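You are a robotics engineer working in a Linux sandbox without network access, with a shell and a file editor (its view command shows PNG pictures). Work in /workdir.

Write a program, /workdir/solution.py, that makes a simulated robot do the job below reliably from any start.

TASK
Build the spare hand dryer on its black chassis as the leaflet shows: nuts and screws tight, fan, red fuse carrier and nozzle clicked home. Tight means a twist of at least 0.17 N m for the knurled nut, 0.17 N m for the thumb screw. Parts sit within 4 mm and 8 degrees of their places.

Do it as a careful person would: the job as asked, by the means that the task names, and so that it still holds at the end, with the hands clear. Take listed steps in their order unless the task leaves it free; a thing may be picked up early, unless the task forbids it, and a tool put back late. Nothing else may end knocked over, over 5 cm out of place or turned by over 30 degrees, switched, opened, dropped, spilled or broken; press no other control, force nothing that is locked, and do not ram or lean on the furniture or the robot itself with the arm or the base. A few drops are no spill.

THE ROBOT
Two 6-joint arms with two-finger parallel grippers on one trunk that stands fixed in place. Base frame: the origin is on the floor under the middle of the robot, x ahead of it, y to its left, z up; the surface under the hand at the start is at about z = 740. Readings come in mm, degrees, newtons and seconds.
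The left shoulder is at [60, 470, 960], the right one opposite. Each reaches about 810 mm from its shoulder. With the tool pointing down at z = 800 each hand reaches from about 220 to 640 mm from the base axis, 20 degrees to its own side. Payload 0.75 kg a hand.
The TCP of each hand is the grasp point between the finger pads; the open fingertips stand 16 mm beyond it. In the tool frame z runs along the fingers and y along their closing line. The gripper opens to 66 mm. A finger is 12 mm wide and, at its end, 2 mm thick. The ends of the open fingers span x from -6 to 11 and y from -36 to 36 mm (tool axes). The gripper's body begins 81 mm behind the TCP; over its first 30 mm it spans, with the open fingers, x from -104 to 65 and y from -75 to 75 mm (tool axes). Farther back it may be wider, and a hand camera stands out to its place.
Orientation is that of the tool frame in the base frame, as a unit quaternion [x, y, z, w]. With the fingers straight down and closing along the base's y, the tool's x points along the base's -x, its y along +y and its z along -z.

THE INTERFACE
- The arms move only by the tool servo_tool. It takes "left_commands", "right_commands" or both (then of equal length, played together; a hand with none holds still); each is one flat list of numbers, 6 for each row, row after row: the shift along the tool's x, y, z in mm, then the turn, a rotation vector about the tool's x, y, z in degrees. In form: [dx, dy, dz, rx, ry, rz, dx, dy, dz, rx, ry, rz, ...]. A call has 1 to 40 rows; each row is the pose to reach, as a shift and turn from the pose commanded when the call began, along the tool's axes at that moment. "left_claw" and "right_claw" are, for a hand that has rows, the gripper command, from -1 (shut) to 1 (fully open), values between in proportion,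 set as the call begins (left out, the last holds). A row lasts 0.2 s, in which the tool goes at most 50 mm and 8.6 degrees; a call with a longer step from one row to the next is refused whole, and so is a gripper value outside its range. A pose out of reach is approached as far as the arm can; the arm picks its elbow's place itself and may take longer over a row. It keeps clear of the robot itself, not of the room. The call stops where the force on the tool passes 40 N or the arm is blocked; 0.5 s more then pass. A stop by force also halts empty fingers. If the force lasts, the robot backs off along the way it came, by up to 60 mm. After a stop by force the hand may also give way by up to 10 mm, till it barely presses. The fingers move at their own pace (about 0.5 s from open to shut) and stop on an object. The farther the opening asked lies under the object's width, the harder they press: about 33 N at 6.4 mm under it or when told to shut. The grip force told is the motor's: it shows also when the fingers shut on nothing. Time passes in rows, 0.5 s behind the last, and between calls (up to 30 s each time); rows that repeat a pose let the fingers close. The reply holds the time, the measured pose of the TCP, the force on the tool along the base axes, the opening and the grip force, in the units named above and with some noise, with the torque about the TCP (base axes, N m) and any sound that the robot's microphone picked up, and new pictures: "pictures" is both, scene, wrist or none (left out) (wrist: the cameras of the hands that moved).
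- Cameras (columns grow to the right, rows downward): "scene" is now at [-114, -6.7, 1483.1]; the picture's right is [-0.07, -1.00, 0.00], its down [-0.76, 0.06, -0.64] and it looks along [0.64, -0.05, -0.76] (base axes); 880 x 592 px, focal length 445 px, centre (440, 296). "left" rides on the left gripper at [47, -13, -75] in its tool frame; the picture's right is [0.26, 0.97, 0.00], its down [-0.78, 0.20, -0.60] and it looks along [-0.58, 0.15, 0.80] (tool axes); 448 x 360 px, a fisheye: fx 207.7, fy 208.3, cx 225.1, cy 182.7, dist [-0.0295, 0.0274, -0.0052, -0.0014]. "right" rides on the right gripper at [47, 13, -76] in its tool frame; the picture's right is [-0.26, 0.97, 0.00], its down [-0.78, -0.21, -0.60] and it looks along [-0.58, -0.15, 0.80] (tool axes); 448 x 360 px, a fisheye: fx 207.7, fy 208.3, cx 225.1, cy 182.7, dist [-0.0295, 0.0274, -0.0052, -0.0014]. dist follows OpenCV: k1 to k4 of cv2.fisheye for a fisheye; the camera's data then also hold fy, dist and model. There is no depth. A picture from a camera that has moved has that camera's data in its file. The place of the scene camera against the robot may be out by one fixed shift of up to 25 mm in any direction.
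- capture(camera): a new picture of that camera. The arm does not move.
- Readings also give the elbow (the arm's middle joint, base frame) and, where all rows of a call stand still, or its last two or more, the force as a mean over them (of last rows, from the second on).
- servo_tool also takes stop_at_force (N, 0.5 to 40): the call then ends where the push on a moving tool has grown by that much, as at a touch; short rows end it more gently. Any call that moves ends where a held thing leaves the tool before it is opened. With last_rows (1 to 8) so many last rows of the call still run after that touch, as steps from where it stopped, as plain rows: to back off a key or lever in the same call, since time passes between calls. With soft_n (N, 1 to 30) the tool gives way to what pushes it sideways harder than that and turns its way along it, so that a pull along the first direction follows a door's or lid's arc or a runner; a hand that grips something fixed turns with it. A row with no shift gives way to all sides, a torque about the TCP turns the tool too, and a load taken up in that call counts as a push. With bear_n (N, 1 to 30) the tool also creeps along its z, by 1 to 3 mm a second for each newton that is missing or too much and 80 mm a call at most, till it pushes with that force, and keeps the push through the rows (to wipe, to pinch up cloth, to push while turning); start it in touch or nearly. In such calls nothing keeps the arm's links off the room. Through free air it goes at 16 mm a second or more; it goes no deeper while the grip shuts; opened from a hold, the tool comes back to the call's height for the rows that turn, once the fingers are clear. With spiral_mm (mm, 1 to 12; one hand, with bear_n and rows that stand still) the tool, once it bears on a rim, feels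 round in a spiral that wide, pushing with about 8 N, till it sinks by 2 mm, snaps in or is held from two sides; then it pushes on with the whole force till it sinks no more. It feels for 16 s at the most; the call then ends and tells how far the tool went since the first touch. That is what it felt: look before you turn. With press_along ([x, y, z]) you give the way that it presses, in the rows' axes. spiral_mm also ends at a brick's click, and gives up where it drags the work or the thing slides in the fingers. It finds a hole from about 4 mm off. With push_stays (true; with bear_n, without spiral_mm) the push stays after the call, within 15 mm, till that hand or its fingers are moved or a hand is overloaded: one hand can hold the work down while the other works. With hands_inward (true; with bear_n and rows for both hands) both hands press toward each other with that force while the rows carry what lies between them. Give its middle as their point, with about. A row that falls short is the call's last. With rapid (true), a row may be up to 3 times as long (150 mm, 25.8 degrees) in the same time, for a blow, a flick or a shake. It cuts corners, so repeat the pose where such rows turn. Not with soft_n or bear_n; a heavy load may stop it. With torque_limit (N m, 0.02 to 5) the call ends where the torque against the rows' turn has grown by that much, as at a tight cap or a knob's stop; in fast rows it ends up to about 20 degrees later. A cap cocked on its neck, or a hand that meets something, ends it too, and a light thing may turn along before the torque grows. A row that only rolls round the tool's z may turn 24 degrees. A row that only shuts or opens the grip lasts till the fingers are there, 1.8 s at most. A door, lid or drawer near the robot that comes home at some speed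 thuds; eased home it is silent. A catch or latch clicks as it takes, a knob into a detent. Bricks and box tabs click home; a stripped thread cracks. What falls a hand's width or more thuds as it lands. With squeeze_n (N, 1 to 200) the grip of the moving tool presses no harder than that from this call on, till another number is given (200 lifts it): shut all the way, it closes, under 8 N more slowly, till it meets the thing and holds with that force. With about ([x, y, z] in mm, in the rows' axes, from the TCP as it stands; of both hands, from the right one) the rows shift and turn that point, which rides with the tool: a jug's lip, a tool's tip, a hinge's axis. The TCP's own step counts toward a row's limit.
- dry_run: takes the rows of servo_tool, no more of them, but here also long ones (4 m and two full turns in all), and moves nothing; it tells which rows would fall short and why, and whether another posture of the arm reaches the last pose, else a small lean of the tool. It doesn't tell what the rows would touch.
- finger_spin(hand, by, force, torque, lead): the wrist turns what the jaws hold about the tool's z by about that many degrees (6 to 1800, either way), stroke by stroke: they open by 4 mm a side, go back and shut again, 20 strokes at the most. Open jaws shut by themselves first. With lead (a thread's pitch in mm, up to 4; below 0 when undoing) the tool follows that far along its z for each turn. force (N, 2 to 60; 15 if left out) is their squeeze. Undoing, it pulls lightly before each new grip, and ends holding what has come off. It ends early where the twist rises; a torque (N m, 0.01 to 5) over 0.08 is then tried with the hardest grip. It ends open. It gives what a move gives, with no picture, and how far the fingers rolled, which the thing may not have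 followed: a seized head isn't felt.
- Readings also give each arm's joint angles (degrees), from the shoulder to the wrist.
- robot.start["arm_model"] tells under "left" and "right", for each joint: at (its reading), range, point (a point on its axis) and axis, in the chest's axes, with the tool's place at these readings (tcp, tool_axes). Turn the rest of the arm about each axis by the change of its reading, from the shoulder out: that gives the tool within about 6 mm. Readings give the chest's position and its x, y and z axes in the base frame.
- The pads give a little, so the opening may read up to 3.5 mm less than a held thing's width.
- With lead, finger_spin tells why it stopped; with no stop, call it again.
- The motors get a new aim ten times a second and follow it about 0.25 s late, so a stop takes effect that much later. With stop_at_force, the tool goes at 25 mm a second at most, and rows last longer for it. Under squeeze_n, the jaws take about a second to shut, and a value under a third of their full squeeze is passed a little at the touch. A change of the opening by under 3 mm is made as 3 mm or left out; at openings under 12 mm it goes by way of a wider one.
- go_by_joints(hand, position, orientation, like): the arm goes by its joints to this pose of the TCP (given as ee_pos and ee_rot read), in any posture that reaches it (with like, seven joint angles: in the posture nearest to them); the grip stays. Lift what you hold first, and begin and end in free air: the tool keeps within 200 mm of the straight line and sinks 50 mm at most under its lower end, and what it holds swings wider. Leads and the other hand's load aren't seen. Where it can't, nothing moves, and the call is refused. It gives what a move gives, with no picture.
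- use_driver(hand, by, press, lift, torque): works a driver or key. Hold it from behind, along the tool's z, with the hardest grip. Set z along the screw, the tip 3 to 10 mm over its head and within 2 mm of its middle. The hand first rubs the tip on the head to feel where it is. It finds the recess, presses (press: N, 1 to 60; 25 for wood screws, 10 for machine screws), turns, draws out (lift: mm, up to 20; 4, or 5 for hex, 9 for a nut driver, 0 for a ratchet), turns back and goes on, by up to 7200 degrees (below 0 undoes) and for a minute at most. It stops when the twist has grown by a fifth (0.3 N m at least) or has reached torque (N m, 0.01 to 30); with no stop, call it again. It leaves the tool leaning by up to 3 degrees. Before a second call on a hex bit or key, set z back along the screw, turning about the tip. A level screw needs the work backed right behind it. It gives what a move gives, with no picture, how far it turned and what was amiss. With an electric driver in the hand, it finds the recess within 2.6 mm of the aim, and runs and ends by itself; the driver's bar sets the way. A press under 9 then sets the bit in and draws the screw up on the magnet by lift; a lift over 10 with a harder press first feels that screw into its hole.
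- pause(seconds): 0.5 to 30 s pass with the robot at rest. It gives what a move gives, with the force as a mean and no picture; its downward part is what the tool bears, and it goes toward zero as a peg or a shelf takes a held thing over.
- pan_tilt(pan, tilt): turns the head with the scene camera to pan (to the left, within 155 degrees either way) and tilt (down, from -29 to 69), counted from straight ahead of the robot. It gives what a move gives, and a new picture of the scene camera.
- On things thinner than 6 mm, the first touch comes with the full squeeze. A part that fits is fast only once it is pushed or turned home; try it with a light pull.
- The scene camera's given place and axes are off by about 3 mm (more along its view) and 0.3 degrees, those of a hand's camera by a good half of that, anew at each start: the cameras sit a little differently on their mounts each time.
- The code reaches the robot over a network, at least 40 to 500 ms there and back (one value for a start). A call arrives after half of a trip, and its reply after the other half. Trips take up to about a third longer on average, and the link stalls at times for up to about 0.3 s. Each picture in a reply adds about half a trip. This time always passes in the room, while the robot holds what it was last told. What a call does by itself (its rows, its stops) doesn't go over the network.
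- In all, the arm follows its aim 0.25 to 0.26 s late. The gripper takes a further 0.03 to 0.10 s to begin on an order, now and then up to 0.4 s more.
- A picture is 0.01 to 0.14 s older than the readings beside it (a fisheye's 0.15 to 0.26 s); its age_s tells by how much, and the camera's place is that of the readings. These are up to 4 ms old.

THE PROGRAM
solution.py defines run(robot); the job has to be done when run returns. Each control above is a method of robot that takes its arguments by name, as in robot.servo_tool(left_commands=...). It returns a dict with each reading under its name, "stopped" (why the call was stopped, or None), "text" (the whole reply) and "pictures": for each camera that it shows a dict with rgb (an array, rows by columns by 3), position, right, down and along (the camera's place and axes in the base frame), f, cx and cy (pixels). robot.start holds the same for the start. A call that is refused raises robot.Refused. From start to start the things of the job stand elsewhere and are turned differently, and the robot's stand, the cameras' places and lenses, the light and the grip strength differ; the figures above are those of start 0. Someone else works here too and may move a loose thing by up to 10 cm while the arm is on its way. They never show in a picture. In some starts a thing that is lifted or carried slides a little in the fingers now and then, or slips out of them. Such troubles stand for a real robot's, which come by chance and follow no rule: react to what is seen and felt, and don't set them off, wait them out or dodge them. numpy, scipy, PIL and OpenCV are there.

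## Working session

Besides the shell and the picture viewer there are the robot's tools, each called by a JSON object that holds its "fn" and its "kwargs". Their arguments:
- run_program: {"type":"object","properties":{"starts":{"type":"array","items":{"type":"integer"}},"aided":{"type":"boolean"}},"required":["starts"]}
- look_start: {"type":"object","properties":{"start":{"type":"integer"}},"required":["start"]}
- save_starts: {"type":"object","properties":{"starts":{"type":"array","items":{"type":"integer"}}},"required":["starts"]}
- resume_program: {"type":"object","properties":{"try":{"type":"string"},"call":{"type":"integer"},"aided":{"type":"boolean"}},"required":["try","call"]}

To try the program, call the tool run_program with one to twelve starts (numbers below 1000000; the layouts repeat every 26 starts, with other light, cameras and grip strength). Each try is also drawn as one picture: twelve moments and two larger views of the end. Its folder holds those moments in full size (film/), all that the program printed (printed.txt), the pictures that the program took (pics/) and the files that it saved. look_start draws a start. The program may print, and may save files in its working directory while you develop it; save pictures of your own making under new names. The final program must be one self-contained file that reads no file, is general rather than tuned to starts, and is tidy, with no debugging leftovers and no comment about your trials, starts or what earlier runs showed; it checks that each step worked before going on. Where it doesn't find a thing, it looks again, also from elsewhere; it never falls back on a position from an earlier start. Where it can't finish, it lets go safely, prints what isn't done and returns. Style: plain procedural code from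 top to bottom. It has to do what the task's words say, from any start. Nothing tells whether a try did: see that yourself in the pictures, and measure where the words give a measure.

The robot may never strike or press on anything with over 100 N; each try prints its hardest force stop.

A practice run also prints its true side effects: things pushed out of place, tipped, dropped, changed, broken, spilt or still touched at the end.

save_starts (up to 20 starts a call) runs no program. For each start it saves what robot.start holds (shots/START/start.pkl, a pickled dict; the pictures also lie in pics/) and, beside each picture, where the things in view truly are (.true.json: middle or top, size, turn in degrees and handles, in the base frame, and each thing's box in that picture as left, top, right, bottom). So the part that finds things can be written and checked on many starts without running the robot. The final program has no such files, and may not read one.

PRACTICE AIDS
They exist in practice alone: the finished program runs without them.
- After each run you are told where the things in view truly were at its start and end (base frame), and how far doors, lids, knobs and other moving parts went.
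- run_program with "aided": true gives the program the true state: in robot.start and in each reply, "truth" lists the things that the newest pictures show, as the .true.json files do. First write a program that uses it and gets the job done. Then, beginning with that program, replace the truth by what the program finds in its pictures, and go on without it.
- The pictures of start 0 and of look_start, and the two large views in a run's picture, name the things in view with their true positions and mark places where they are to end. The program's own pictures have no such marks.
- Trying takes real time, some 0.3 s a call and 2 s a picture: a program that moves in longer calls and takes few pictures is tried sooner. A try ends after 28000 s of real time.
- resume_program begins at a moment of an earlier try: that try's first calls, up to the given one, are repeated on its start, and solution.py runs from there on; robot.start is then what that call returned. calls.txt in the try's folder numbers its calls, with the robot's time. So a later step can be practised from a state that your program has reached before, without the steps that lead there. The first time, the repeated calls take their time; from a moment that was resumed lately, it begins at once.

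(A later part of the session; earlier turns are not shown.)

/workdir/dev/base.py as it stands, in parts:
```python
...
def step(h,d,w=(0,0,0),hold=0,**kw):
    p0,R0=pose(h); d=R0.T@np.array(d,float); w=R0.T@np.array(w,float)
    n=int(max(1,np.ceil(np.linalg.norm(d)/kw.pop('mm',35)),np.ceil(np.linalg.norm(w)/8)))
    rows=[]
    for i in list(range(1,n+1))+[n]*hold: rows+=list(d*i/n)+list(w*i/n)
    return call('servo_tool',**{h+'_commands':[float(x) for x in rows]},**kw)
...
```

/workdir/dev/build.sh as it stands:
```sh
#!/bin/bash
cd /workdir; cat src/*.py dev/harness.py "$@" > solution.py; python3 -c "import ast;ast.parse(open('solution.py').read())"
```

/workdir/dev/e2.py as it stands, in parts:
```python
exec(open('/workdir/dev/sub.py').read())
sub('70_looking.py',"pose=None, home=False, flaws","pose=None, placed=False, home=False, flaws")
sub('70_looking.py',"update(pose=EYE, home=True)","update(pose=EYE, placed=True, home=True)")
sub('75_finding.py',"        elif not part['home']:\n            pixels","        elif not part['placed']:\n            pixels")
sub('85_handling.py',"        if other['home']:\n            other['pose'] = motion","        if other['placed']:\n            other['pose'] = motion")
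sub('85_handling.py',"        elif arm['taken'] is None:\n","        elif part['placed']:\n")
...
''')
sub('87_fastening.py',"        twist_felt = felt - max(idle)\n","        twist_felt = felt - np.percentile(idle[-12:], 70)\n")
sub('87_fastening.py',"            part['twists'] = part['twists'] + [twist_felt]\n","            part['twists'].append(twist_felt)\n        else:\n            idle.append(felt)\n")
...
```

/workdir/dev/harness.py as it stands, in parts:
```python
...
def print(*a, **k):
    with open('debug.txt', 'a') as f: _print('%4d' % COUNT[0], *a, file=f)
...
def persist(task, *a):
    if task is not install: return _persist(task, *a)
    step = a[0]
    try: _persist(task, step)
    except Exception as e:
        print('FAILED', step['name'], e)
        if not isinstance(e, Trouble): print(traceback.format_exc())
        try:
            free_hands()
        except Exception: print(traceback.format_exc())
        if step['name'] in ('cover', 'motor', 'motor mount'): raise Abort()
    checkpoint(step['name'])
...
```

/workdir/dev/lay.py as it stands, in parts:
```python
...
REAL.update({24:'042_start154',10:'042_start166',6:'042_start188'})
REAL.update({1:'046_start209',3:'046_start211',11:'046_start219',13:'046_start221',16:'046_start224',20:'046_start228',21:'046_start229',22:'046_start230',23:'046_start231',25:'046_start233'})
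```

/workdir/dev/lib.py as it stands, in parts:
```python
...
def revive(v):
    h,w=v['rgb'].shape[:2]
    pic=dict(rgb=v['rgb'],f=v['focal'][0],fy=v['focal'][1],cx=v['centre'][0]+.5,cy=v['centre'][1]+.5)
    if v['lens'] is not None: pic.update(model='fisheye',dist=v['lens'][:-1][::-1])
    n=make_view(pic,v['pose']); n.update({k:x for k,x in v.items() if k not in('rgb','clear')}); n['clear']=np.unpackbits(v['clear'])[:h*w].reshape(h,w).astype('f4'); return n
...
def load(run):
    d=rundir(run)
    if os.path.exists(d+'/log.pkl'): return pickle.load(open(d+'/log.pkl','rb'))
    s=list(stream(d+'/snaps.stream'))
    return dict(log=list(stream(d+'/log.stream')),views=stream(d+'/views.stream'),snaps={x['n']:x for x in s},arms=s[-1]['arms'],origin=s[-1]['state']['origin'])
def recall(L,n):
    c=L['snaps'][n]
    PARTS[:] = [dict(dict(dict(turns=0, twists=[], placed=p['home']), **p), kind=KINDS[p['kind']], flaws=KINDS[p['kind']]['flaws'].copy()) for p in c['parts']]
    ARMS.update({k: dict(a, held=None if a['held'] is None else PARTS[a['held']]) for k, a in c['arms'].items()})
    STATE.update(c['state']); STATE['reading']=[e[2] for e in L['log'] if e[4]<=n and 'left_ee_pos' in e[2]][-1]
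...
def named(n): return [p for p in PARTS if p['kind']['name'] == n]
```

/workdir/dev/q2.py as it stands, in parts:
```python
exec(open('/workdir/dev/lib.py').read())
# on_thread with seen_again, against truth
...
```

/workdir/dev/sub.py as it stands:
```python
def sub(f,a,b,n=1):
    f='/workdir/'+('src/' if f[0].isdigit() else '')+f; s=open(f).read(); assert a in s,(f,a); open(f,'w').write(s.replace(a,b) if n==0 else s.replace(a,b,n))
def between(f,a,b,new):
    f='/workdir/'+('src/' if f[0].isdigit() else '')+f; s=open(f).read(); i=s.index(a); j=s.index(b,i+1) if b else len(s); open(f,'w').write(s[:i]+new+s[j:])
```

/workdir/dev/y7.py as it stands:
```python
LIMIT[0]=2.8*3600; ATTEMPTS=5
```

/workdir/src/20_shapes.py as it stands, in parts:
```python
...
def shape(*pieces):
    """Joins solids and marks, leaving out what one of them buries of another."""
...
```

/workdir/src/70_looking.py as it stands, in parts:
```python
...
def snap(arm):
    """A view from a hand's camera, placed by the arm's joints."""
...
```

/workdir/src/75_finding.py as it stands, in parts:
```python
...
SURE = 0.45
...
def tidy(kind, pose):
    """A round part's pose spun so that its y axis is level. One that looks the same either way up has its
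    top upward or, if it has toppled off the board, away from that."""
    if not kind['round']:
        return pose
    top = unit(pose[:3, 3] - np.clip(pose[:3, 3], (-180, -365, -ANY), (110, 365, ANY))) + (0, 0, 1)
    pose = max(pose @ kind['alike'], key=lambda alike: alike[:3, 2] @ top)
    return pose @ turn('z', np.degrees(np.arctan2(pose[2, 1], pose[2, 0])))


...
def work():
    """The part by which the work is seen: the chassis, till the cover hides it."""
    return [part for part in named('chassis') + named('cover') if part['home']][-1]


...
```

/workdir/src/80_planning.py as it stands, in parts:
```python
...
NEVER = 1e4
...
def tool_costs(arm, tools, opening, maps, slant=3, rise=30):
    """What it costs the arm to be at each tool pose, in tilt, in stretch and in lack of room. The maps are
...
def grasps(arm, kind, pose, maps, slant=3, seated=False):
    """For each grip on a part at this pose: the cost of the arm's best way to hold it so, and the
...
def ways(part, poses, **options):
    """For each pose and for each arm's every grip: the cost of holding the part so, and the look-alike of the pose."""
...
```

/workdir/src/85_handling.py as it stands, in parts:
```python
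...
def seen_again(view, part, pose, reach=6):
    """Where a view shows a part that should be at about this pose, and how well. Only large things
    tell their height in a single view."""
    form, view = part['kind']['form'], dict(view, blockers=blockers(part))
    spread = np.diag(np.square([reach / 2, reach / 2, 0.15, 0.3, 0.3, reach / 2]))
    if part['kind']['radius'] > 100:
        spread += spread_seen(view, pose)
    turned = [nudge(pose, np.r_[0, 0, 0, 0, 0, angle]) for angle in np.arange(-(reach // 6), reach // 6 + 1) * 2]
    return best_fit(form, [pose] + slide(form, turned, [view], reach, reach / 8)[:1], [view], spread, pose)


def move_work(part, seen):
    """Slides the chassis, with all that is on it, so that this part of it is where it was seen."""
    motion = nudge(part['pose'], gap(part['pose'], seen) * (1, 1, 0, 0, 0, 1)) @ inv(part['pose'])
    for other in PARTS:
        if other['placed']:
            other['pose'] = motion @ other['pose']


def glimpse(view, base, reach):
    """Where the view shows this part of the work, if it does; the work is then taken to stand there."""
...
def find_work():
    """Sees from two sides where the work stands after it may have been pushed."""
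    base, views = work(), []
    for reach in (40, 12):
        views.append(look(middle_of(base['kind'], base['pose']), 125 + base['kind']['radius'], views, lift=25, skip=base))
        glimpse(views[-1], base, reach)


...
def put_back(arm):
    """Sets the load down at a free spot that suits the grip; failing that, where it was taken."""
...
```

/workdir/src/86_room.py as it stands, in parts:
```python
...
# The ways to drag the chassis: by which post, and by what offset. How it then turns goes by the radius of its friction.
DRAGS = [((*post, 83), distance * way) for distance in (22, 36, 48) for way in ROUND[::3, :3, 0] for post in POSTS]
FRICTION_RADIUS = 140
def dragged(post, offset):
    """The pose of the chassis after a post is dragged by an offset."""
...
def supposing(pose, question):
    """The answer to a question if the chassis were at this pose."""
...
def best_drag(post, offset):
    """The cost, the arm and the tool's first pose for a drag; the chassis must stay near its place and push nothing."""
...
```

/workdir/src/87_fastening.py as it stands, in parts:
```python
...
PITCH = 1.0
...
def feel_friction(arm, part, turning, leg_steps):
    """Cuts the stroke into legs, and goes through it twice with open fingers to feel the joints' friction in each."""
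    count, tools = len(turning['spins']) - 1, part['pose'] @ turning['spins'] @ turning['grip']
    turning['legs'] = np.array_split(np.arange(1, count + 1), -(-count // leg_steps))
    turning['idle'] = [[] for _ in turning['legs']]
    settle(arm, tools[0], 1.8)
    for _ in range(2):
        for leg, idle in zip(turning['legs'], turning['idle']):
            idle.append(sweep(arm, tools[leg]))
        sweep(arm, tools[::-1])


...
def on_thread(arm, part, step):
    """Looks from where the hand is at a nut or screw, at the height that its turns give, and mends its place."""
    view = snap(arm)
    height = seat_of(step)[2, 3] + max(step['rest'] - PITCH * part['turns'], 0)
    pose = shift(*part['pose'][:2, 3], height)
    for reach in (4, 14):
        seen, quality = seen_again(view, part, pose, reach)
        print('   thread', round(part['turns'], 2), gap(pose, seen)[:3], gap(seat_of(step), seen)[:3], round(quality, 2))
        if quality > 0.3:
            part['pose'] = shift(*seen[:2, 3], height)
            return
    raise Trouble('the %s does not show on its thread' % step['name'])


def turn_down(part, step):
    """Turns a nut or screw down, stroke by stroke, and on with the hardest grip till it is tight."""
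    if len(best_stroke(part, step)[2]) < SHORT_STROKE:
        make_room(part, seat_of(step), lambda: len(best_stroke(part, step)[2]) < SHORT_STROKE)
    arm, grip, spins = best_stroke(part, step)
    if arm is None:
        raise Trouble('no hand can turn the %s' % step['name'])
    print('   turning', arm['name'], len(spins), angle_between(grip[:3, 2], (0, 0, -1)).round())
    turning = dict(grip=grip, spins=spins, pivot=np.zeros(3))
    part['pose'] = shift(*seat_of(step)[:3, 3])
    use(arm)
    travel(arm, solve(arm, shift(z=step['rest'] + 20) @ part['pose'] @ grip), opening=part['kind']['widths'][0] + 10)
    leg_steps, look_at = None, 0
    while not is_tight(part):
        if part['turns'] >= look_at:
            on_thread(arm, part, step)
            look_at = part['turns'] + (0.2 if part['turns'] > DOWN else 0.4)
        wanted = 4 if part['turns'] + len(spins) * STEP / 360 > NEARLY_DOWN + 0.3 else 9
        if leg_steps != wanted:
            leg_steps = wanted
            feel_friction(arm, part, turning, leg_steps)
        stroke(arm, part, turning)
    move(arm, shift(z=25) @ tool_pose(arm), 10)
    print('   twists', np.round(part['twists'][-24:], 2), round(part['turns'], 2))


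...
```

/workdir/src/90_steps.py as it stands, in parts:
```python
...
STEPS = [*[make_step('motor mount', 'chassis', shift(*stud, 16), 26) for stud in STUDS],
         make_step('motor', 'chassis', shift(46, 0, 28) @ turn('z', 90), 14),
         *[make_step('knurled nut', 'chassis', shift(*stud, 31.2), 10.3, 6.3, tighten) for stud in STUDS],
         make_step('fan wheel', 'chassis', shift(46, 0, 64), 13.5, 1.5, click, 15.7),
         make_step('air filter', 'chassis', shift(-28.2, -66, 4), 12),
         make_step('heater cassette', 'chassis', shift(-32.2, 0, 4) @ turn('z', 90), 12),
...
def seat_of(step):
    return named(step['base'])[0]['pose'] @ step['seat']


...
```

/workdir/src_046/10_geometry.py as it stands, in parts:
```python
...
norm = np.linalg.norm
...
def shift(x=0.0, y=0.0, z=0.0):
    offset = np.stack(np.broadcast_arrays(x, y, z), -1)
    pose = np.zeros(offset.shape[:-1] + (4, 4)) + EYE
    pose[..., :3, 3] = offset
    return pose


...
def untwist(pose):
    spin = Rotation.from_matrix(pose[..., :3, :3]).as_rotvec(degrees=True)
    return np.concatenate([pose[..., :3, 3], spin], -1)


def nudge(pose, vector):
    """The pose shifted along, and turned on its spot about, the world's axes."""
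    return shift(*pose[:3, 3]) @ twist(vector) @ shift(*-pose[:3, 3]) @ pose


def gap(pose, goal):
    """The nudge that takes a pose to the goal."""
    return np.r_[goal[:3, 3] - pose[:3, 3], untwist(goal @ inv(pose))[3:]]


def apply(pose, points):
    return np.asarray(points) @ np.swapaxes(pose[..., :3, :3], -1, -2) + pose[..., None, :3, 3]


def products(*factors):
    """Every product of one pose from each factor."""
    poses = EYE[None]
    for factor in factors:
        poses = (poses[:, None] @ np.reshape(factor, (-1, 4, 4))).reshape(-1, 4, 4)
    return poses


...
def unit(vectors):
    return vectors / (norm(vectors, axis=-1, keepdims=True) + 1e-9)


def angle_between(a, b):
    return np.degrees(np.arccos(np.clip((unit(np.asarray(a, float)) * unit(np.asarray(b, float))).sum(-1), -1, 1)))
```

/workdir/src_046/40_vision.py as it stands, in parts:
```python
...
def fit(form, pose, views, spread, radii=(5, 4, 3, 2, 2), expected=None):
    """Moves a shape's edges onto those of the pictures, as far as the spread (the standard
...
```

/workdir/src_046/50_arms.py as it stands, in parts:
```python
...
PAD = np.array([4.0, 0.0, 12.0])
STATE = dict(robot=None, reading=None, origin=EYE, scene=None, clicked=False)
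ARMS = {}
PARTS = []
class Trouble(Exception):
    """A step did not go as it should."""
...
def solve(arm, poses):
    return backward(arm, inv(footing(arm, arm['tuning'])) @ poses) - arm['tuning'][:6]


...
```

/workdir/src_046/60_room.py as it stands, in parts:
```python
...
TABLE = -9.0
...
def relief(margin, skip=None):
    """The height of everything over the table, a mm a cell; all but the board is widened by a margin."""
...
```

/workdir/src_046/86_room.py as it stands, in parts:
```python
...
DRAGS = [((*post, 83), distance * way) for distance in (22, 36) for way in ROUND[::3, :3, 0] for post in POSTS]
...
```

```bash
cd /workdir; cat > dev/q1.py <<'E'
exec(open('/workdir/dev/lib.py').read())
L=load('046_start228'); recall(L,170)
print('origin',STATE['origin'][:3,3],'chassis',untwist(PARTS[0]['pose']))
for p in PARTS:
    if not p['home']: print(p['kind']['name'],untwist(p['pose']).round())
part=[p for p in named('motor mount') if not p['home']][0]; st=STEPS[1]
def rep():
    s,_=ways(part,part['pose'][None],slant=36); e,_=ways(part,[seat_of(st)],seated=True); n=part['flaws'].shape[1]
    return [int(x) for x in (s[0,:n].min(),s[0,n:].min(),e[0,:n].min(),e[0,n:].min())]
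print(rep())
for post,o in DRAGS:
    print(post,o.round(),untwist(dragged(post,o))[[0,1,5]].round(),int(best_drag(post,o)[0]),supposing(dragged(post,o),rep))
E
python dev/q1.py; cat /tmp/bash_jobs.1000/8ab8489ead17/stdout | tail -n 1; tail -n 4 /tmp/p4a.txt
```

```text
origin [ 500.04 -174.3   742.76] chassis [-0.24  0.08  0.    0.    0.   -0.18]
cover [  10. -312.    0.    0.   -0.  108.]
fuse carrier [-219.  -23.    2.   72.   22.   53.]
capacitor [ -23.  201.    0.   -1.   -0. -162.]
air filter [-35. 286.   0.   1.   1.  88.]
sensor board [-169.  378.    1.    0.    1.   63.]
fan wheel [102. 198.  -0.   0.  -0. 119.]
screw holder [-160. -185.    1.   -0.   -1.    0.]
heater cassette [-55. 151.  -1.   1.   0. -10.]
motor [ 76. 331.  -0.  -0.   0.  28.]
knurled nut [-101.  333.    1.   -0.   -0.  -27.]
knurled nut [-104.  217.    0.    0.   -0.  177.]
nozzle [-165. -329.    1.   -0.   -0.    2.]
thumb screw [-165.  159.    0.   -0.   -0.  -67.]
thumb screw [-161. -211.    6.    2.   -3.   67.]
motor mount [135.  66.  -2.  -0.  -3.  -0.]
[10000, 10000, 10000, 0]
(86.0, 69.0, 83) [22.  0.  0.] [18.  4. -3.] 10000 [10000, 10000, 10000, 3]
(-86.0, -69.0, 83) [22.  0.  0.] [18.  4.  3.] 0 [10000, 10000, 10000, 3]
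(86.0, 69.0, 83) [16. 16.  0.] [16. 15.  0.] 35 [10000, 10000, 10000, 3]
(-86.0, -69.0, 83) [16. 16.  0.] [16. 15. -1.] 0 [10000, 10000, 10000, 3]
(86.0, 69.0, 83) [ 0. 22.  0.] [ 4. 17.  3.] 34 [10000, 10000, 10000, 3]
(-86.0, -69.0, 83) [ 0. 22.  0.] [ 4. 17. -4.] 0 [10000, 10000, 10000, 0]
(86.0, 69.0, 83) [-16.  16.   0.] [-11.   9.   4.] 7 [10000, 10000, 10000, 0]
(-86.0, -69.0, 83) [-16.  16.   0.] [-11.   9.  -5.] 0 [10000, 10000, 10000, 0]
(86.0, 69.0, 83) [-22.   0.   0.] [-19.  -4.   3.] 7 [10000, 10000, 10000, 0]
(-86.0, -69.0, 83) [-22.   0.   0.] [-19.  -4.  -3.] 0 [10000, 10000, 10000, 0]
(86.0, 69.0, 83) [-16. -16.   0.] [-16. -15.  -1.] 7 [10000, 10000, 10000, 0]
(-86.0, -69.0, 83) [-16. -16.   0.] [-16. -15.   0.] 0 [10000, 10000, 10000, 0]
(86.0, 69.0, 83) [ -0. -22.   0.] [ -4. -17.  -4.] 7 [10000, 10000, 10000, 0]
(-86.0, -69.0, 83) [ -0. -22.   0.] [ -4. -17.   3.] 0 [10000, 10000, 10000, 0]
(86.0, 69.0, 83) [ 16. -16.   0.] [10. -9. -5.] 15 [10000, 10000, 10000, 0]
(-86.0, -69.0, 83) [ 16. -16.   0.] [10. -9.  4.] 0 [10000, 10000, 10000, 3]
(86.0, 69.0, 83) [36.  0.  0.] [30.  7. -5.] 10000 [10000, 10000, 10000, 5]
(-86.0, -69.0, 83) [36.  0.  0.] [30.  7.  4.] 10000 [10000, 10000, 10000, 6]
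(86.0, 69.0, 83) [25. 25.  0.] [26. 24.  1.] 10000 [10000, 10000, 10000, 6]
(-86.0, -69.0, 83) [25. 25.  0.] [26. 24. -1.] 10000 [10000, 10000, 10000, 6]
(86.0, 69.0, 83) [ 0. 36.  0.] [ 6. 28.  5.] 35 [10000, 10000, 10000, 4]
(-86.0, -69.0, 83) [ 0. 36.  0.] [ 6. 28. -6.] 0 [10000, 10000, 10000, 3]
(86.0, 69.0, 83) [-25.  25.   0.] [-17.  15.   7.] 7 [10000, 10000, 10000, 0]
(-86.0, -69.0, 83) [-25.  25.   0.] [-17.  15.  -7.] 0 [10000, 10000, 10000, 0]
(86.0, 69.0, 83) [-36.   0.   0.] [-31.  -7.   4.] 7 [10000, 10000, 10000, 0]
(-86.0, -69.0, 83) [-36.   0.   0.] [-31.  -7.  -5.] 0 [10000, 10000, 10000, 0]
(86.0, 69.0, 83) [-25. -25.   0.] [-27. -24.  -1.] 7 [10000, 10000, 10000, 0]
(-86.0, -69.0, 83) [-25. -25.   0.] [-27. -24.   1.] 0 [10000, 10000, 10000, 0]
(86.0, 69.0, 83) [ -0. -36.   0.] [ -7. -27.  -6.] 8 [10000, 10000, 10000, 0]
(-86.0, -69.0, 83) [ -0. -36.   0.] [ -7. -27.   5.] 0 [10000, 10000, 10000, 0]
(86.0, 69.0, 83) [ 25. -25.   0.] [ 17. -15.  -7.] 10000 [10000, 10000, 10000, 0]
(-86.0, -69.0, 83) [ 25. -25.   0.] [ 17. -15.   7.] 0 [10000, 10000, 10000, 3]
(86.0, 69.0, 83) [48.  0.  0.] [41.  9. -6.] 10000 [10000, 10000, 10000, 6]
(-86.0, -69.0, 83) [48.  0.  0.] [41.  9.  6.] 10000 [10000, 10000, 10000, 9]
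(86.0, 69.0, 83) [34. 34.  0.] [35. 32.  1.] 10000 [10000, 10000, 10000, 9]
(-86.0, -69.0, 83) [34. 34.  0.] [35. 32. -1.] 10000 [10000, 10000, 10000, 9]
(86.0, 69.0, 83) [ 0. 48.  0.] [ 9. 37.  7.] 35 [10000, 10000, 10000, 6]
(-86.0, -69.0, 83) [ 0. 48.  0.] [ 9. 37. -8.] 0 [10000, 10000, 10000, 3]
(86.0, 69.0, 83) [-34.  34.   0.] [-23.  20.   9.] 7 [10000, 10000, 10000, 0]
(-86.0, -69.0, 83) [-34.  34.   0.] [-23.  20. -10.] 0 [10000, 10000, 10000, 0]
(86.0, 69.0, 83) [-48.   0.   0.] [-41.  -9.   6.] 7 [10000, 10000, 10000, 0]
(-86.0, -69.0, 83) [-48.   0.   0.] [-41.  -9.  -6.] 0 [10000, 10000, 10000, 0]
(86.0, 69.0, 83) [-34. -34.   0.] [-35. -32.  -1.] 10000 [10000, 10000, 10000, 0]
(-86.0, -69.0, 83) [-34. -34.   0.] [-35. -32.   1.] 10000 [10000, 10000, 10000, 0]
(86.0, 69.0, 83) [ -0. -48.   0.] [ -9. -37.  -8.] 9 [10000, 10000, 10000, 0]
(-86.0, -69.0, 83) [ -0. -48.   0.] [ -9. -37.   7.] 0 [10000, 10000, 10000, 0]
(86.0, 69.0, 83) [ 34. -34.   0.] [ 22. -20. -10.] 34 [10000, 10000, 10000, 0]
(-86.0, -69.0, 83) [ 34. -34.   0.] [ 22. -20.   9.] 0 [10000, 10000, 10000, 4]
23 [507. -62.] moun:88 moun:98 moto:163>41 nut:52(l40/35) nut:123>18(r75/30) fan :133>31 air :93 heat:98 fuse:226>99 capa:22 sens:0 cove:14 scre:124(l40/45) scre:0(r180/0) nozz:5 85s
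17 [512. -75.] moun:83 moun:236>105 moto:133>18 nut:72(l40/40) nut:120>9(r105/15) fan :158>26 air :129>0 heat:108 fuse:96 capa:83 sens:38 cove:9 scre:99(r40/45) scre:3(r180/0) nozz:4 121s
21 [509. -75.] moun:86 moun:128>15 moto:141>27 nut:77(l50/40) nut:150>13(r100/25) fan :129>26 air :129>0 heat:134>5 fuse:95 capa:23 sens:0 cove:14 scre:110(r40/45) scre:5(r180/0) nozz:4 100s
23 [507. -62.] moun:88 moun:98 moto:163>41 nut:52(l40/35) nut:123>18(r75/30) fan :133>31 air :93 heat:98 fuse:226>99 capa:22 sens:0 cove:14 scre:124(l40/45) scre:0(r180/0) nozz:5 85s
0 [511. -75.] moun:46 moun:11 moto:147>18 nut:66(l40/40) nut:47(r85/30) fan :152>26 air :130>0 heat:47 fuse:255>76 capa:27 sens:179>0 cove:9 scre:89(r45/45) scre:0(r180/0) nozz:1 45s
```

```bash
cd /workdir; cat > dev/q1.py <<'E'
exec(open('/workdir/dev/lib.py').read())
L=load('046_start228'); recall(L,170)
part=[p for p in named('motor mount') if not p['home']][0]; st=STEPS[1]
arm=ARMS['right']; kind=part['kind']
def rep():
    return int(min(999,grasps(arm,kind,part['pose'],(relief(3,part),relief(9,part)),36)[0].min()))
print('far',supposing(shift(-150,0),rep))
tools=products(part['pose'],kind['spins'],kind['grips'][kind['widths']==20])
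c=supposing(shift(-150,0),lambda: tool_costs(arm,tools,34,(relief(3,part),relief(9,part)),36))
for i in np.argsort(c)[:400:20]:
    if c[i]<NEVER: print(int(c[i]),tools[i][:3,2],tools[i][:3,1],tools[i][:3,0],solve(arm,tools[i]).round())
print((c<NEVER).sum())
for dy in range(60,-61,-15):
    print(dy,[supposing(shift(dx,dy),rep) for dx in range(-75,46,15)])
E
python dev/q1.py
```

```text
far 999
0
60 [999, 999, 999, 999, 999, 999, 999, 999, 999]
45 [999, 999, 999, 999, 999, 999, 999, 999, 999]
30 [999, 999, 999, 999, 999, 999, 999, 999, 999]
15 [999, 999, 999, 999, 999, 999, 999, 999, 999]
0 [999, 999, 999, 999, 999, 999, 999, 999, 999]
-15 [999, 999, 999, 999, 999, 999, 999, 999, 999]
-30 [999, 999, 999, 999, 999, 999, 999, 999, 999]
-45 [999, 999, 999, 999, 999, 999, 999, 999, 999]
-60 [999, 999, 999, 999, 999, 999, 999, 999, 999]
```

```bash
cd /workdir; python dev/q2.py 221 213 219 231 158; tail -n 3 /tmp/p4a.txt; tail -n 5 /tmp/bash_jobs.1000/8ab8489ead17/stderr; grep "^24" /tmp/bash_jobs.1000/8ab8489ead17/stdout
```

```text
221 nut 44 q [0.84 0.95 1.16] shift [1.01 2.55 2.93] far ok 0.95 false near 0.48
221 rew 25 q [-0.75 -0.54  1.3 ] shift [2.84 5.26 6.06] far ok 0.68 false near 0.56
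213 nut 42 q [-0.59  0.91  1.24] shift [0.72 2.03 7.74] far ok 0.93 false near 0.12
213 rew 35 q [0.92 1.07 1.24] shift [1.51 4.3  5.17] far ok 1.0 false near 0.6
219 nut 45 q [0.88 0.99 1.3 ] shift [0.51 1.16 1.68] far ok 1.0 false near 0.47
219 rew 42 q [1.26 1.33 1.57] shift [0.55 3.81 4.94] far ok 1.0 false near 0.64
231 nut 34 q [1.11 1.16 1.28] shift [1.18 1.79 2.28] far ok 1.0 false near 0.47
231 rew 39 q [1.17 1.3  1.55] shift [0.65 1.92 3.49] far ok 1.0 false near 0.85
158 nut 36 q [0.94 1.01 1.32] shift [1.39 2.08 2.71] far ok 0.92 false near 0.53
158 rew 32 q [1.22 1.29 1.5 ] shift [0.73 4.46 5.36] far ok 0.94 false near 0.91
23 [507. -62.] moun:88 moun:98 moto:163>41 nut:52(l40/35) nut:123>18(r75/30) fan :133>31 air :93 heat:98 fuse:226>99 capa:22 sens:0 cove:14 scre:124(l40/45) scre:0(r180/0) nozz:5 85s
0 [511. -75.] moun:46 moun:11 moto:147>18 nut:66(l40/40) nut:47(r85/30) fan :152>26 air :130>0 heat:47 fuse:255>76 capa:27 sens:179>0 cove:9 scre:89(r45/45) scre:0(r180/0) nozz:1 45s
1 [ 470. -115.] moun:17 moun:0 moto:121>9 nut:10(l50/40) nut:117>0(r125/20) fan :45 air :129>0 heat:2 fuse:226>112 capa:17 sens:75 cove:0 scre:105(r110/40) scre:254>88(r180/0) nozz:0 58s

real	13m27.692s
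user	13m16.025s
sys	0m4.950s
24 [513.  30.] moun:26 moun:('  room', None, ['cover'])>('  aside', 'cover', 199)>115 moto:46 nut:23(l65/35) nut:36(r60/35) fan :33 air :111 heat:16 fuse:215>103 capa:4 sens:5 cove:47 scre:28(l90/40) scre:1(r180/0) nozz:22 41s
```

```bash
cd /workdir; cat > dev/e3.py <<'E'
exec(open('/workdir/dev/sub.py').read())
sub('75_finding.py','''    """A round part's pose spun so that its y axis is level. One that looks the same either way up has its
    top upward or, if it has toppled off the board, away from that."""
''','''    """The pose raised if it sinks a little into the ground, and a round part's spun so that its y axis is level.
    One that looks the same either way up has its top upward or, if it has toppled off the board, away from that."""
    sunk = np.array([TABLE, 0]) - apply(pose, kind['form']['corners'])[:, 2].min()
    pose = shift(z=sunk[sunk < 3.5].max(initial=0)) @ pose
''')
between('87_fastening.py',"    view = snap(arm)\n    height","def turn_down",'''    height = seat_of(step)[2, 3] + max(step['rest'] - PITCH * part['turns'], 0)
    seen, quality = seen_again(snap(arm), part, shift(*part['pose'][:2, 3], height), 10)
    print('   thread', round(part['turns'], 2), gap(part['pose'], seen)[:3], gap(seat_of(step), seen)[:3], round(quality, 2))
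    if quality < SURE:
        raise Trouble('the %s does not show on its thread' % step['name'])
    part['pose'] = shift(*seen[:2, 3], height)


''')
E
python dev/e3.py; sed -i "s/^part=\[p for p in named('motor mount') if not p\['home'\]\]\[0\]; st=STEPS\[1\]/&; part['pose']=tidy(part['kind'],part['pose']); print(untwist(part['pose']))/" dev/q1.py; python dev/q1.py
```

```text
[134.72  65.66   0.47  -0.    -2.75  -0.02]
far 43
43 [ 0.59  0.32 -0.74] [-0.5   0.87 -0.02] [-0.63 -0.38 -0.67] [ 32. -16.  42.  -5.  23.   5.]
51 [ 0.65  0.35 -0.68] [-0.5   0.87 -0.02] [-0.58 -0.35 -0.74] [ 32. -18.  48. -10.  14.   9.]
30
60 [47, 48, 48, 54, 48, 999, 999, 999, 999]
45 [47, 49, 54, 54, 54, 73, 999, 999, 999]
30 [47, 54, 999, 999, 54, 999, 999, 999, 999]
15 [47, 60, 999, 999, 999, 999, 999, 999, 999]
0 [60, 85, 999, 999, 999, 999, 999, 999, 999]
-15 [60, 999, 999, 999, 999, 999, 999, 999, 999]
-30 [79, 999, 999, 999, 999, 999, 999, 999, 999]
-45 [48, 999, 999, 999, 999, 999, 999, 999, 999]
-60 [49, 999, 999, 999, 999, 999, 999, 999, 999]
```

```bash
cd /workdir; tail -n 2 /tmp/p4a.txt; pkill -f p4.py; (python dev/p4.py "[20]" > /tmp/p4a.txt 2>&1 &) ; time python - <<'E'
exec(open('/workdir/dev/lib.py').read())
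# find_work on saved good views with the work displaced
rng=np.random.default_rng(1)
for run in ('221','213','219'):
    L=load('046_start'+run); res={}
    for v in L['views']:
        if v['tag']!='check_seat' or rng.random()<.5: continue
        recall(L,v['call']); v=revive(v); base=work()
        if named('cover')[0]['pose'][2,3]>1.5 and not named('cover')[0]['home']: continue
        _print=print; print=lambda *a:None
        ref=glimpse(v,base,6)
        if ref is not None:
            a=rng.random()*6.28; move_work(base,nudge(ref,np.r_[28*np.cos(a),28*np.sin(a),0,0,0,rng.uniform(-8,8)]))
            t=time.time(); s=glimpse(v,base,40)
            res.setdefault(base['kind']['name'],[]).append((-1 if s is None else round(norm(gap(ref,s)[[0,1,5]])),round(time.time()-t,1)))
        print=_print
    print(run,res)
E
cat /tmp/p4a.txt
```

```text
2 [512.  22.] moun:18 moun:107 moto:53 nut:24(l65/35) nut:152>36>('  room', None, ['cover'])>('  aside', 'cover', 154)(r60/35) fan :35 air :94 heat:14 fuse:172>0 capa:83 sens:4 cove:52 scre:169(l90/40) scre:128(r180/5) nozz:23 49s
4 [516.  26.] moun:30 moun:77 moto:140>27 nut:31(l65/35) nut:42(r60/35) fan :22 air :87 heat:14 fuse:144 capa:87 sens:2 cove:151>47 scre:23(l95/40) scre:136(r180/5) nozz:23 43s
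221 {'chassis': [(0, 0.2), (-1, 0.1), (24, 0.1), (0, 0.1), (0, 0.1), (0, 0.1), (-1, 0.1), (0, 0.1), (0, 0.1), (0, 0.1), (0, 0.1), (-1, 0.1), (0, 0.1), (0, 0.1)], 'cover': [(0, 0.1)]}
213 {'chassis': [(-1, 0.1), (0, 0.1), (0, 0.1), (-1, 0.1), (0, 0.1), (1, 0.1), (0, 0.1), (0, 0.1), (0, 0.1)], 'cover': [(1, 0.1), (0, 0.1), (0, 0.1), (0, 0.1)]}
219 {'chassis': [(0, 0.1), (1, 0.1), (0, 0.1), (0, 0.1), (0, 0.1), (0, 0.1)], 'cover': [(0, 0.1), (28, 0.1)]}
real	0m11.534s
user	0m10.728s
sys	0m0.685s
```

```bash
cd /workdir; cat > dev/e3.py <<'E'
exec(open('/workdir/dev/sub.py').read())
sub('85_handling.py',"reach, reach / 8)[:1]","reach, reach / 8)[:1 + reach // 12]")
sub('85_handling.py',"    for reach in (40, 12):\n","    for _ in range(2):\n")
sub('85_handling.py',"glimpse(views[-1], base, reach)","glimpse(views[-1], base, 40)")
E
python dev/e3.py; cat /tmp/p4a.txt; time python dev/mock.py "[14]"; cat /tmp/p4a.txt
```

```text
14 calls, rows [1011, 6398] 85s
20 [ 500. -174.] moun:29 MOUN:FAILno hand can bring the mot('  room', None, None) moto:145>5 nut:23(r35/30) nut:113>0(r95/0) fan :168>5 air :134>5 heat:19 fuse:77 capa:28 sens:139>0 cove:0 scre:27(r90/40) scre:1(r180/0) nozz:0 43s
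real	1m27.299s
user	1m25.947s
sys	0m1.049s
```

```bash
cd /workdir; cat > dev/q3.py <<'E'
exec(open('/workdir/dev/lib.py').read())
L=load('046_start228'); recall(L,170)
part=[p for p in named('motor mount') if not p['home']][0]; st=STEPS[1]; part['pose']=tidy(part['kind'],part['pose'])
arm=ARMS['right']; kind=part['kind']
def rep():
    return int(min(999,grasps(arm,kind,part['pose'],(relief(3,part),relief(9,part)),36)[0].min()))
post=(86,69,83)
for dy in range(64,15,-8):
    print(dy,[(supposing(dragged(post,np.array([dx,dy,0.])),rep),int(min(999,best_drag(post,np.array([dx,dy,0.]))[0]))) for dx in range(-40,17,8)])
E
python dev/q3.py
```

```text
64 [(48, 999), (73, 999), (83, 999), (999, 999), (999, 999), (999, 999), (999, 999), (999, 999)]
56 [(54, 13), (54, 34), (75, 34), (999, 35), (999, 35), (999, 999), (999, 999), (999, 999)]
48 [(54, 7), (54, 16), (54, 34), (79, 34), (79, 35), (999, 35), (999, 37), (999, 999)]
40 [(79, 7), (79, 7), (54, 21), (54, 34), (73, 35), (999, 35), (999, 35), (999, 999)]
32 [(999, 7), (999, 7), (79, 7), (54, 27), (79, 34), (999, 35), (999, 35), (999, 35)]
24 [(999, 7), (999, 7), (999, 7), (79, 9), (79, 33), (999, 34), (999, 35), (999, 35)]
16 [(999, 7), (999, 7), (999, 7), (999, 7), (999, 11), (999, 34), (999, 34), (999, 35)]
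```

```bash
cd /workdir; sed -i 's/for way in ROUND\[::3, :3, 0\]/for way in ROUND[::2, :3, 0]/' src/86_room.py; (python dev/p4.py "[20,25]" > /tmp/p4a.txt 2>&1 &) ; python dev/p4.py "[3]"; sleep 20; cat /tmp/p4a.txt
```

```text
3 [461.  41.] moun:9 moun:251>98 moto:134>18 nut:22(l60/30) nut:292>132(r70/20) fan :26 air :34 heat:1 fuse:('  room', ((86.0, 69.0, 83), array([-18.  , -31.18,   0.  ])), [])>('  drag', 5, 'left')>252>71 capa:0 sens:0 cove:14 scre:15(l120/35) scre:0(r180/0) nozz:9 122s
```

```bash
cd /workdir; sleep 45; cat /tmp/p4a.txt; echo 'LIMIT[0]=2.9*3600; ATTEMPTS=6' > dev/y7.py; dev/build.sh dev/y7.py; python -m pyflakes solution.py 2>/dev/null | head; python -c "import ast;ast.parse(open('solution.py').read())"; sed -n '/^def feel_friction/,$p' src/87_fastening.py
```

```text
20 [ 500. -174.] moun:29 moun:('  room', ((86.0, 69.0, 83), array([-18.  ,  31.18,   0.  ])), [])>('  drag', 17, 'right')>120 moto:146>24 nut:23(r35/35) nut:113>0(r100/0) fan :180>22 air :134>5 heat:19 fuse:77 capa:28 sens:138>0 cove:0 scre:27(r85/40) scre:1(r180/0) nozz:0 153s
def feel_friction(arm, part, turning, leg_steps):
    """Cuts the stroke into legs, and goes through it twice with open fingers to feel the joints' friction in each."""
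    count, tools = len(turning['spins']) - 1, part['pose'] @ turning['spins'] @ turning['grip']
    turning['legs'] = np.array_split(np.arange(1, count + 1), -(-count // leg_steps))
    turning['idle'] = [[] for _ in turning['legs']]
    settle(arm, tools[0], 1.8)
    for _ in range(2):
        for leg, idle in zip(turning['legs'], turning['idle']):
            idle.append(sweep(arm, tools[leg]))
        sweep(arm, tools[::-1])


def stroke(arm, part, turning):
    """Turns the part through the legs of a stroke and comes back. The fingers take a fresh grip after a leg in which
    they may have slipped or the pads wandered, and the pivot is moved to where they wander least."""
    width, gripped_at = part['kind']['widths'][0], None
    for leg, idle in zip(turning['legs'], turning['idle']):
        if gripped_at is None:
            gripped_at = leg[0] - 1
            tools = part['pose'] @ shift(*turning['pivot']) @ SPINS @ shift(*-turning['pivot']) @ turning['grip']
            settle(arm, tools[gripped_at], 1.8)
        part['turns'] += len(leg) * STEP / 360
        pressed = shift(z=-1 if part['turns'] < 3 else 0) @ tools[leg]
        felt = sweep(arm, pressed, free=False, wait=2 * (gripped_at == leg[0] - 1), opening=0)
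        if not has_hold(arm, width):
            raise Trouble('the fingers missed the %s' % part['kind']['name'])
        twist_felt = felt - np.percentile(idle[-12:], 70)
        wander = gap(tools[leg[-1]] @ shift(*PAD), tool_pose(arm) @ shift(*PAD))[:3] * (1, 1, 0)
        print('   leg', leg[-1], round(part['turns'], 2), round(felt, 2), round(twist_felt, 2), wander[:2].round(1))
        if part['turns'] > NEARLY_DOWN:
            part['twists'].append(twist_felt)
        else:
            idle.append(felt)
        fresh = twist_felt >= FIRM or norm(wander) > 3 or part['turns'] > DOWN
        if fresh or leg is turning['legs'][-1]:
            chord = (EYE - SPINS[leg[-1] - gripped_at])[:3, :3]
            turning['pivot'] = np.clip(turning['pivot'] + 0.6 * wander @ chord / (chord[0] @ chord[0] + 0.3), -6, 6)
            gripped_at = None
        if is_tight(part) or leg is turning['legs'][-1]:
            break
        if fresh:
            stay(arm, opening=width + 10)
    sweep(arm, tools[leg[-1]::-1], wait=2, opening=width + 10)


def is_tight(part):
    """Whether enough of the last grips have met a firm twist. It takes more of them if none read as tight,
    for the twist eases before it can be read."""
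    firm = [felt for felt in part['twists'][-20:] if felt >= FIRM]
    return part['turns'] > OVERRUN or part['turns'] > DOWN and len(firm) >= (7 if max(firm, default=0) >= TIGHT else 13)


def on_thread(arm, part, step):
    """Looks from where the hand is at a nut or screw, at the height that its turns give, and mends its place."""
    height = seat_of(step)[2, 3] + max(step['rest'] - PITCH * part['turns'], 0)
    seen, quality = seen_again(snap(arm), part, shift(*part['pose'][:2, 3], height), 10)
    print('   thread', round(part['turns'], 2), gap(part['pose'], seen)[:3], gap(seat_of(step), seen)[:3], round(quality, 2))
    if quality < SURE:
        raise Trouble('the %s does not show on its thread' % step['name'])
    part['pose'] = shift(*seen[:2, 3], height)


def turn_down(part, step):
    """Turns a nut or screw down, stroke by stroke, and on with the hardest grip till it is tight."""
    if len(best_stroke(part, step)[2]) < SHORT_STROKE:
        make_room(part, seat_of(step), lambda: len(best_stroke(part, step)[2]) < SHORT_STROKE)
    arm, grip, spins = best_stroke(part, step)
    if arm is None:
        raise Trouble('no hand can turn the %s' % step['name'])
    print('   turning', arm['name'], len(spins), angle_between(grip[:3, 2], (0, 0, -1)).round())
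    turning = dict(grip=grip, spins=spins, pivot=np.zeros(3))
    part['pose'] = shift(*seat_of(step)[:3, 3])
    use(arm)
    travel(arm, solve(arm, shift(z=step['rest'] + 20) @ part['pose'] @ grip), opening=part['kind']['widths'][0] + 10)
    leg_steps, look_at = None, 0
    while not is_tight(part):
        if part['turns'] >= look_at:
            on_thread(arm, part, step)
            look_at = part['turns'] + (0.2 if part['turns'] > DOWN else 0.4)
        wanted = 4 if part['turns'] + len(spins) * STEP / 360 > NEARLY_DOWN + 0.3 else 9
        if leg_steps != wanted:
            leg_steps = wanted
            feel_friction(arm, part, turning, leg_steps)
        stroke(arm, part, turning)
    move(arm, shift(z=25) @ tool_pose(arm), 10)
    print('   twists', np.round(part['twists'][-24:], 2), round(part['turns'], 2))


def tighten(part, step):
    """Tightens a nut or screw, and sees that it has gone down."""
    if not is_tight(part):
        turn_down(part, step)
    pose = seen_at_seat(part, step, 0)
    if not is_seated(part, pose, seat_of(step), 0):
        caught = gap(seat_of(step), pose)[2] < step['rest'] - 1
        part.update(pose=pose, turns=NEARLY_DOWN if caught else 0, twists=[], home=caught)
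        raise Trouble('the %s has not gone down its thread' % step['name'])
    part['pose'] = seat_of(step)
```

```bash
cd /workdir; cat > dev/q2.py <<'E'
exec(open('/workdir/dev/lib.py').read())
for run in sys.argv[1:]:
    L=load('046_start'+run); rows={}
    for v in L['views']:
        if v['tag']!='on_thread': continue
        recall(L,v['call']); v=revive(v); pad=apply(v['tool'],PAD)[0]
        part=min([p for p in PARTS if p['kind']['name'] in('knurled nut','thumb screw') and p['pose'] is not None],key=lambda p:norm(p['pose'][:2,3]-pad[:2]))
        t=[t for t in v['truth'] if t['name'].endswith(part['kind']['name'])]
        o=STATE['origin'][:3,3]
        if not t: continue
        t=min(t,key=lambda t:norm(np.array(t['centre'])[:2]-o[:2]-pad[:2]))
        st=[s for s in STEPS if s['name']==part['kind']['name']][0]
        proud=t['centre'][2]-(788 if 'nut' in st['name'] else 845)
        if proud<1 or pad[2]>part['pose'][2,3]+25: continue
        pose=shift(*part['pose'][:2,3],seat_of(st)[2,3]+proud)
        seen,q=seen_again(v,part,pose,10)
        s2=fit(part['kind']['form'],seen,[v],[3,3,2,.3,.3,1],(3,2,2,2),pose)[0]
        d=unit((pad-v['pose'][:3,3])*(1,1,0)); R=np.array([d,np.cross((0,0,1),d),(0,0,1)])
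        rows.setdefault(st['name'][-3:]+str(int(pad[1]>0)),[]).append((angle_between(pad-v['pose'][:3,3],(0,0,-1)),*R@gap(pose,seen)[:3],*R@gap(pose,s2)[:3]))
    for k,a in rows.items():
        a=np.array(a); print(run,k,len(a),'view',a[:,0].mean().round(),'fixed',np.median(a[:,1:3],0).round(1),'free',np.median(a[:,4:],0).round(1),flush=True)
E
python dev/q2.py 221 213 219 231 158 209 229 233
```

```text
221 nut1 15 view 66.0 fixed [1.9 0.1] free [0.4 0.2 0.7]
221 nut0 9 view 46.0 fixed [ 0.2 -0.1] free [ 0.2 -0.2 -0.2]
221 rew1 8 view 70.0 fixed [-4.3 -0.4] free [-2.2 -0.3 -0.9]
221 rew0 11 view 26.0 fixed [-0.5 -0. ] free [-0.3  0.  -0.5]
213 nut1 14 view 61.0 fixed [0.8 0. ] free [-0.2  0.1  0.5]
213 nut0 15 view 57.0 fixed [-0.1 -0.2] free [ 0.5 -0.1 -0.6]
213 rew1 14 view 66.0 fixed [-4.2  0.4] free [-3.   0.3 -0.6]
213 rew0 12 view 27.0 fixed [-0.6 -0. ] free [-0.1  0.  -1.2]
219 nut1 16 view 61.0 fixed [0.5 0.2] free [-0.   0.3  0.3]
219 nut0 14 view 47.0 fixed [ 0.3 -0.2] free [ 0.2 -0.2 -0.1]
219 rew1 15 view 68.0 fixed [-3.4  0.4] free [-2.7  0.4 -0. ]
219 rew0 12 view 27.0 fixed [0. 0.] free [ 0.2  0.  -0.3]
231 nut1 13 view 62.0 fixed [0.8 0.1] free [0.  0.  0.4]
231 nut0 11 view 51.0 fixed [ 1.5 -0.2] free [ 0.8 -0.3  0.5]
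231 rew1 13 view 72.0 fixed [-1.2  0.8] free [-1.9  0.7  0.4]
231 rew0 12 view 27.0 fixed [ 0.3 -0.1] free [ 0.3 -0.1  0.3]
158 nut1 11 view 61.0 fixed [ 1.  -0.1] free [-0.  -0.   0.7]
158 nut0 14 view 61.0 fixed [ 1.7 -0.1] free [ 0.3 -0.2  0.9]
158 rew1 11 view 66.0 fixed [-4.3  0.1] free [-2.9  0.1 -0.8]
158 rew0 14 view 46.0 fixed [-0.1 -0.3] free [ 1.1 -0.4 -1.5]
209 nut1 13 view 9.0 fixed [1.  0.2] free [0.9 0.2 0.8]
209 nut0 15 view 46.0 fixed [-0.2 -0. ] free [-0.1 -0.  -0.2]
209 rew1 9 view 61.0 fixed [-2.  -0.1] free [-0.7 -0.2 -0.8]
209 rew0 12 view 26.0 fixed [-0.2  0.1] free [ 0.   0.1 -0.4]
229 nut1 13 view 67.0 fixed [ 2.6 -0.2] free [ 0.9 -0.1  0.8]
229 nut0 9 view 47.0 fixed [ 0.8 -0.3] free [ 0.6 -0.2  0.5]
229 rew1 12 view 71.0 fixed [-5.1 -0.8] free [-4.6 -0.8 -0.2]
229 rew0 12 view 27.0 fixed [ 0.5 -0.3] free [ 0.3 -0.3  0.4]
233 nut1 11 view 57.0 fixed [-0.1  0. ] free [ 0.   0.1 -0.4]
233 nut0 10 view 57.0 fixed [ 1.1 -0.1] free [ 0.4 -0.1  0.4]
233 rew1 10 view 62.0 fixed [-2.2 -0.3] free [-2.3 -0.3  0.1]
233 rew0 12 view 28.0 fixed [ 0.4 -0.3] free [ 0.2 -0.3  0.7]
```

```bash
cd /workdir; cat > dev/e3.py <<'E'
exec(open('/workdir/dev/sub.py').read())
between('87_fastening.py',"def on_thread(","def turn_down",'''def on_thread(arm, part, step):
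    """Looks from where the hand is at a nut or screw, at about the height that its turns give, and mends its place."""
    view, height = snap(arm), seat_of(step)[2, 3] + max(step['rest'] - PITCH * part['turns'], 0)
    expected = shift(*part['pose'][:2, 3], height)
    seen, quality = seen_again(view, part, expected, 10)
    if quality < SURE:
        raise Trouble('the %s does not show on its thread' % step['name'])
    seen = fit(part['kind']['form'], seen, [view], [3, 3, 2, 0.3, 0.3, 1], (3, 2, 2, 2), expected)[0]
    print('   thread', round(part['turns'], 2), gap(expected, seen)[:3], gap(seat_of(step), seen)[:3], round(quality, 2))
    part['pose'] = shift(*seen[:3, 3])


''')
E
python dev/e3.py; dev/build.sh dev/y7.py; cat /tmp/p4a.txt | tail -n 1; python - <<'E'
exec(open('/workdir/dev/lib.py').read())
L=load('046_start221')
v=[v for v in L['views'] if v['tag']=='on_thread'][3]; recall(L,v['call']); v=revive(v)
snap=lambda arm:v
on_thread(None,[p for p in named('knurled nut') if p['home']][0],STEPS[3])
# put_back on the sensor board of 230
L=load('046_start230'); recall(L,937); arm=ARMS['left']
set_down=lambda arm,p: print('stage',untwist(p)); put_back(arm)
E
```

```text
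25 [464.  29.] moun:5 moun:268>89 moto:18 nut:22(l60/30) nut:43(r80/35) fan :18 air :30 heat:0 fuse:('  room', ((86.0, 69.0, 83), array([22.,  0.,  0.])), [])>('  drag', 6, 'left')>154 capa:0 sens:0 cove:24 scre:93(l115/40) scre:0(r180/0) nozz:18 82s
   thread 0 [ 0.87  0.02 -0.27] [ 1.66 -0.41  6.03] 1.1
stage [-100.  140.    0.    0.    0.  -15.]
```

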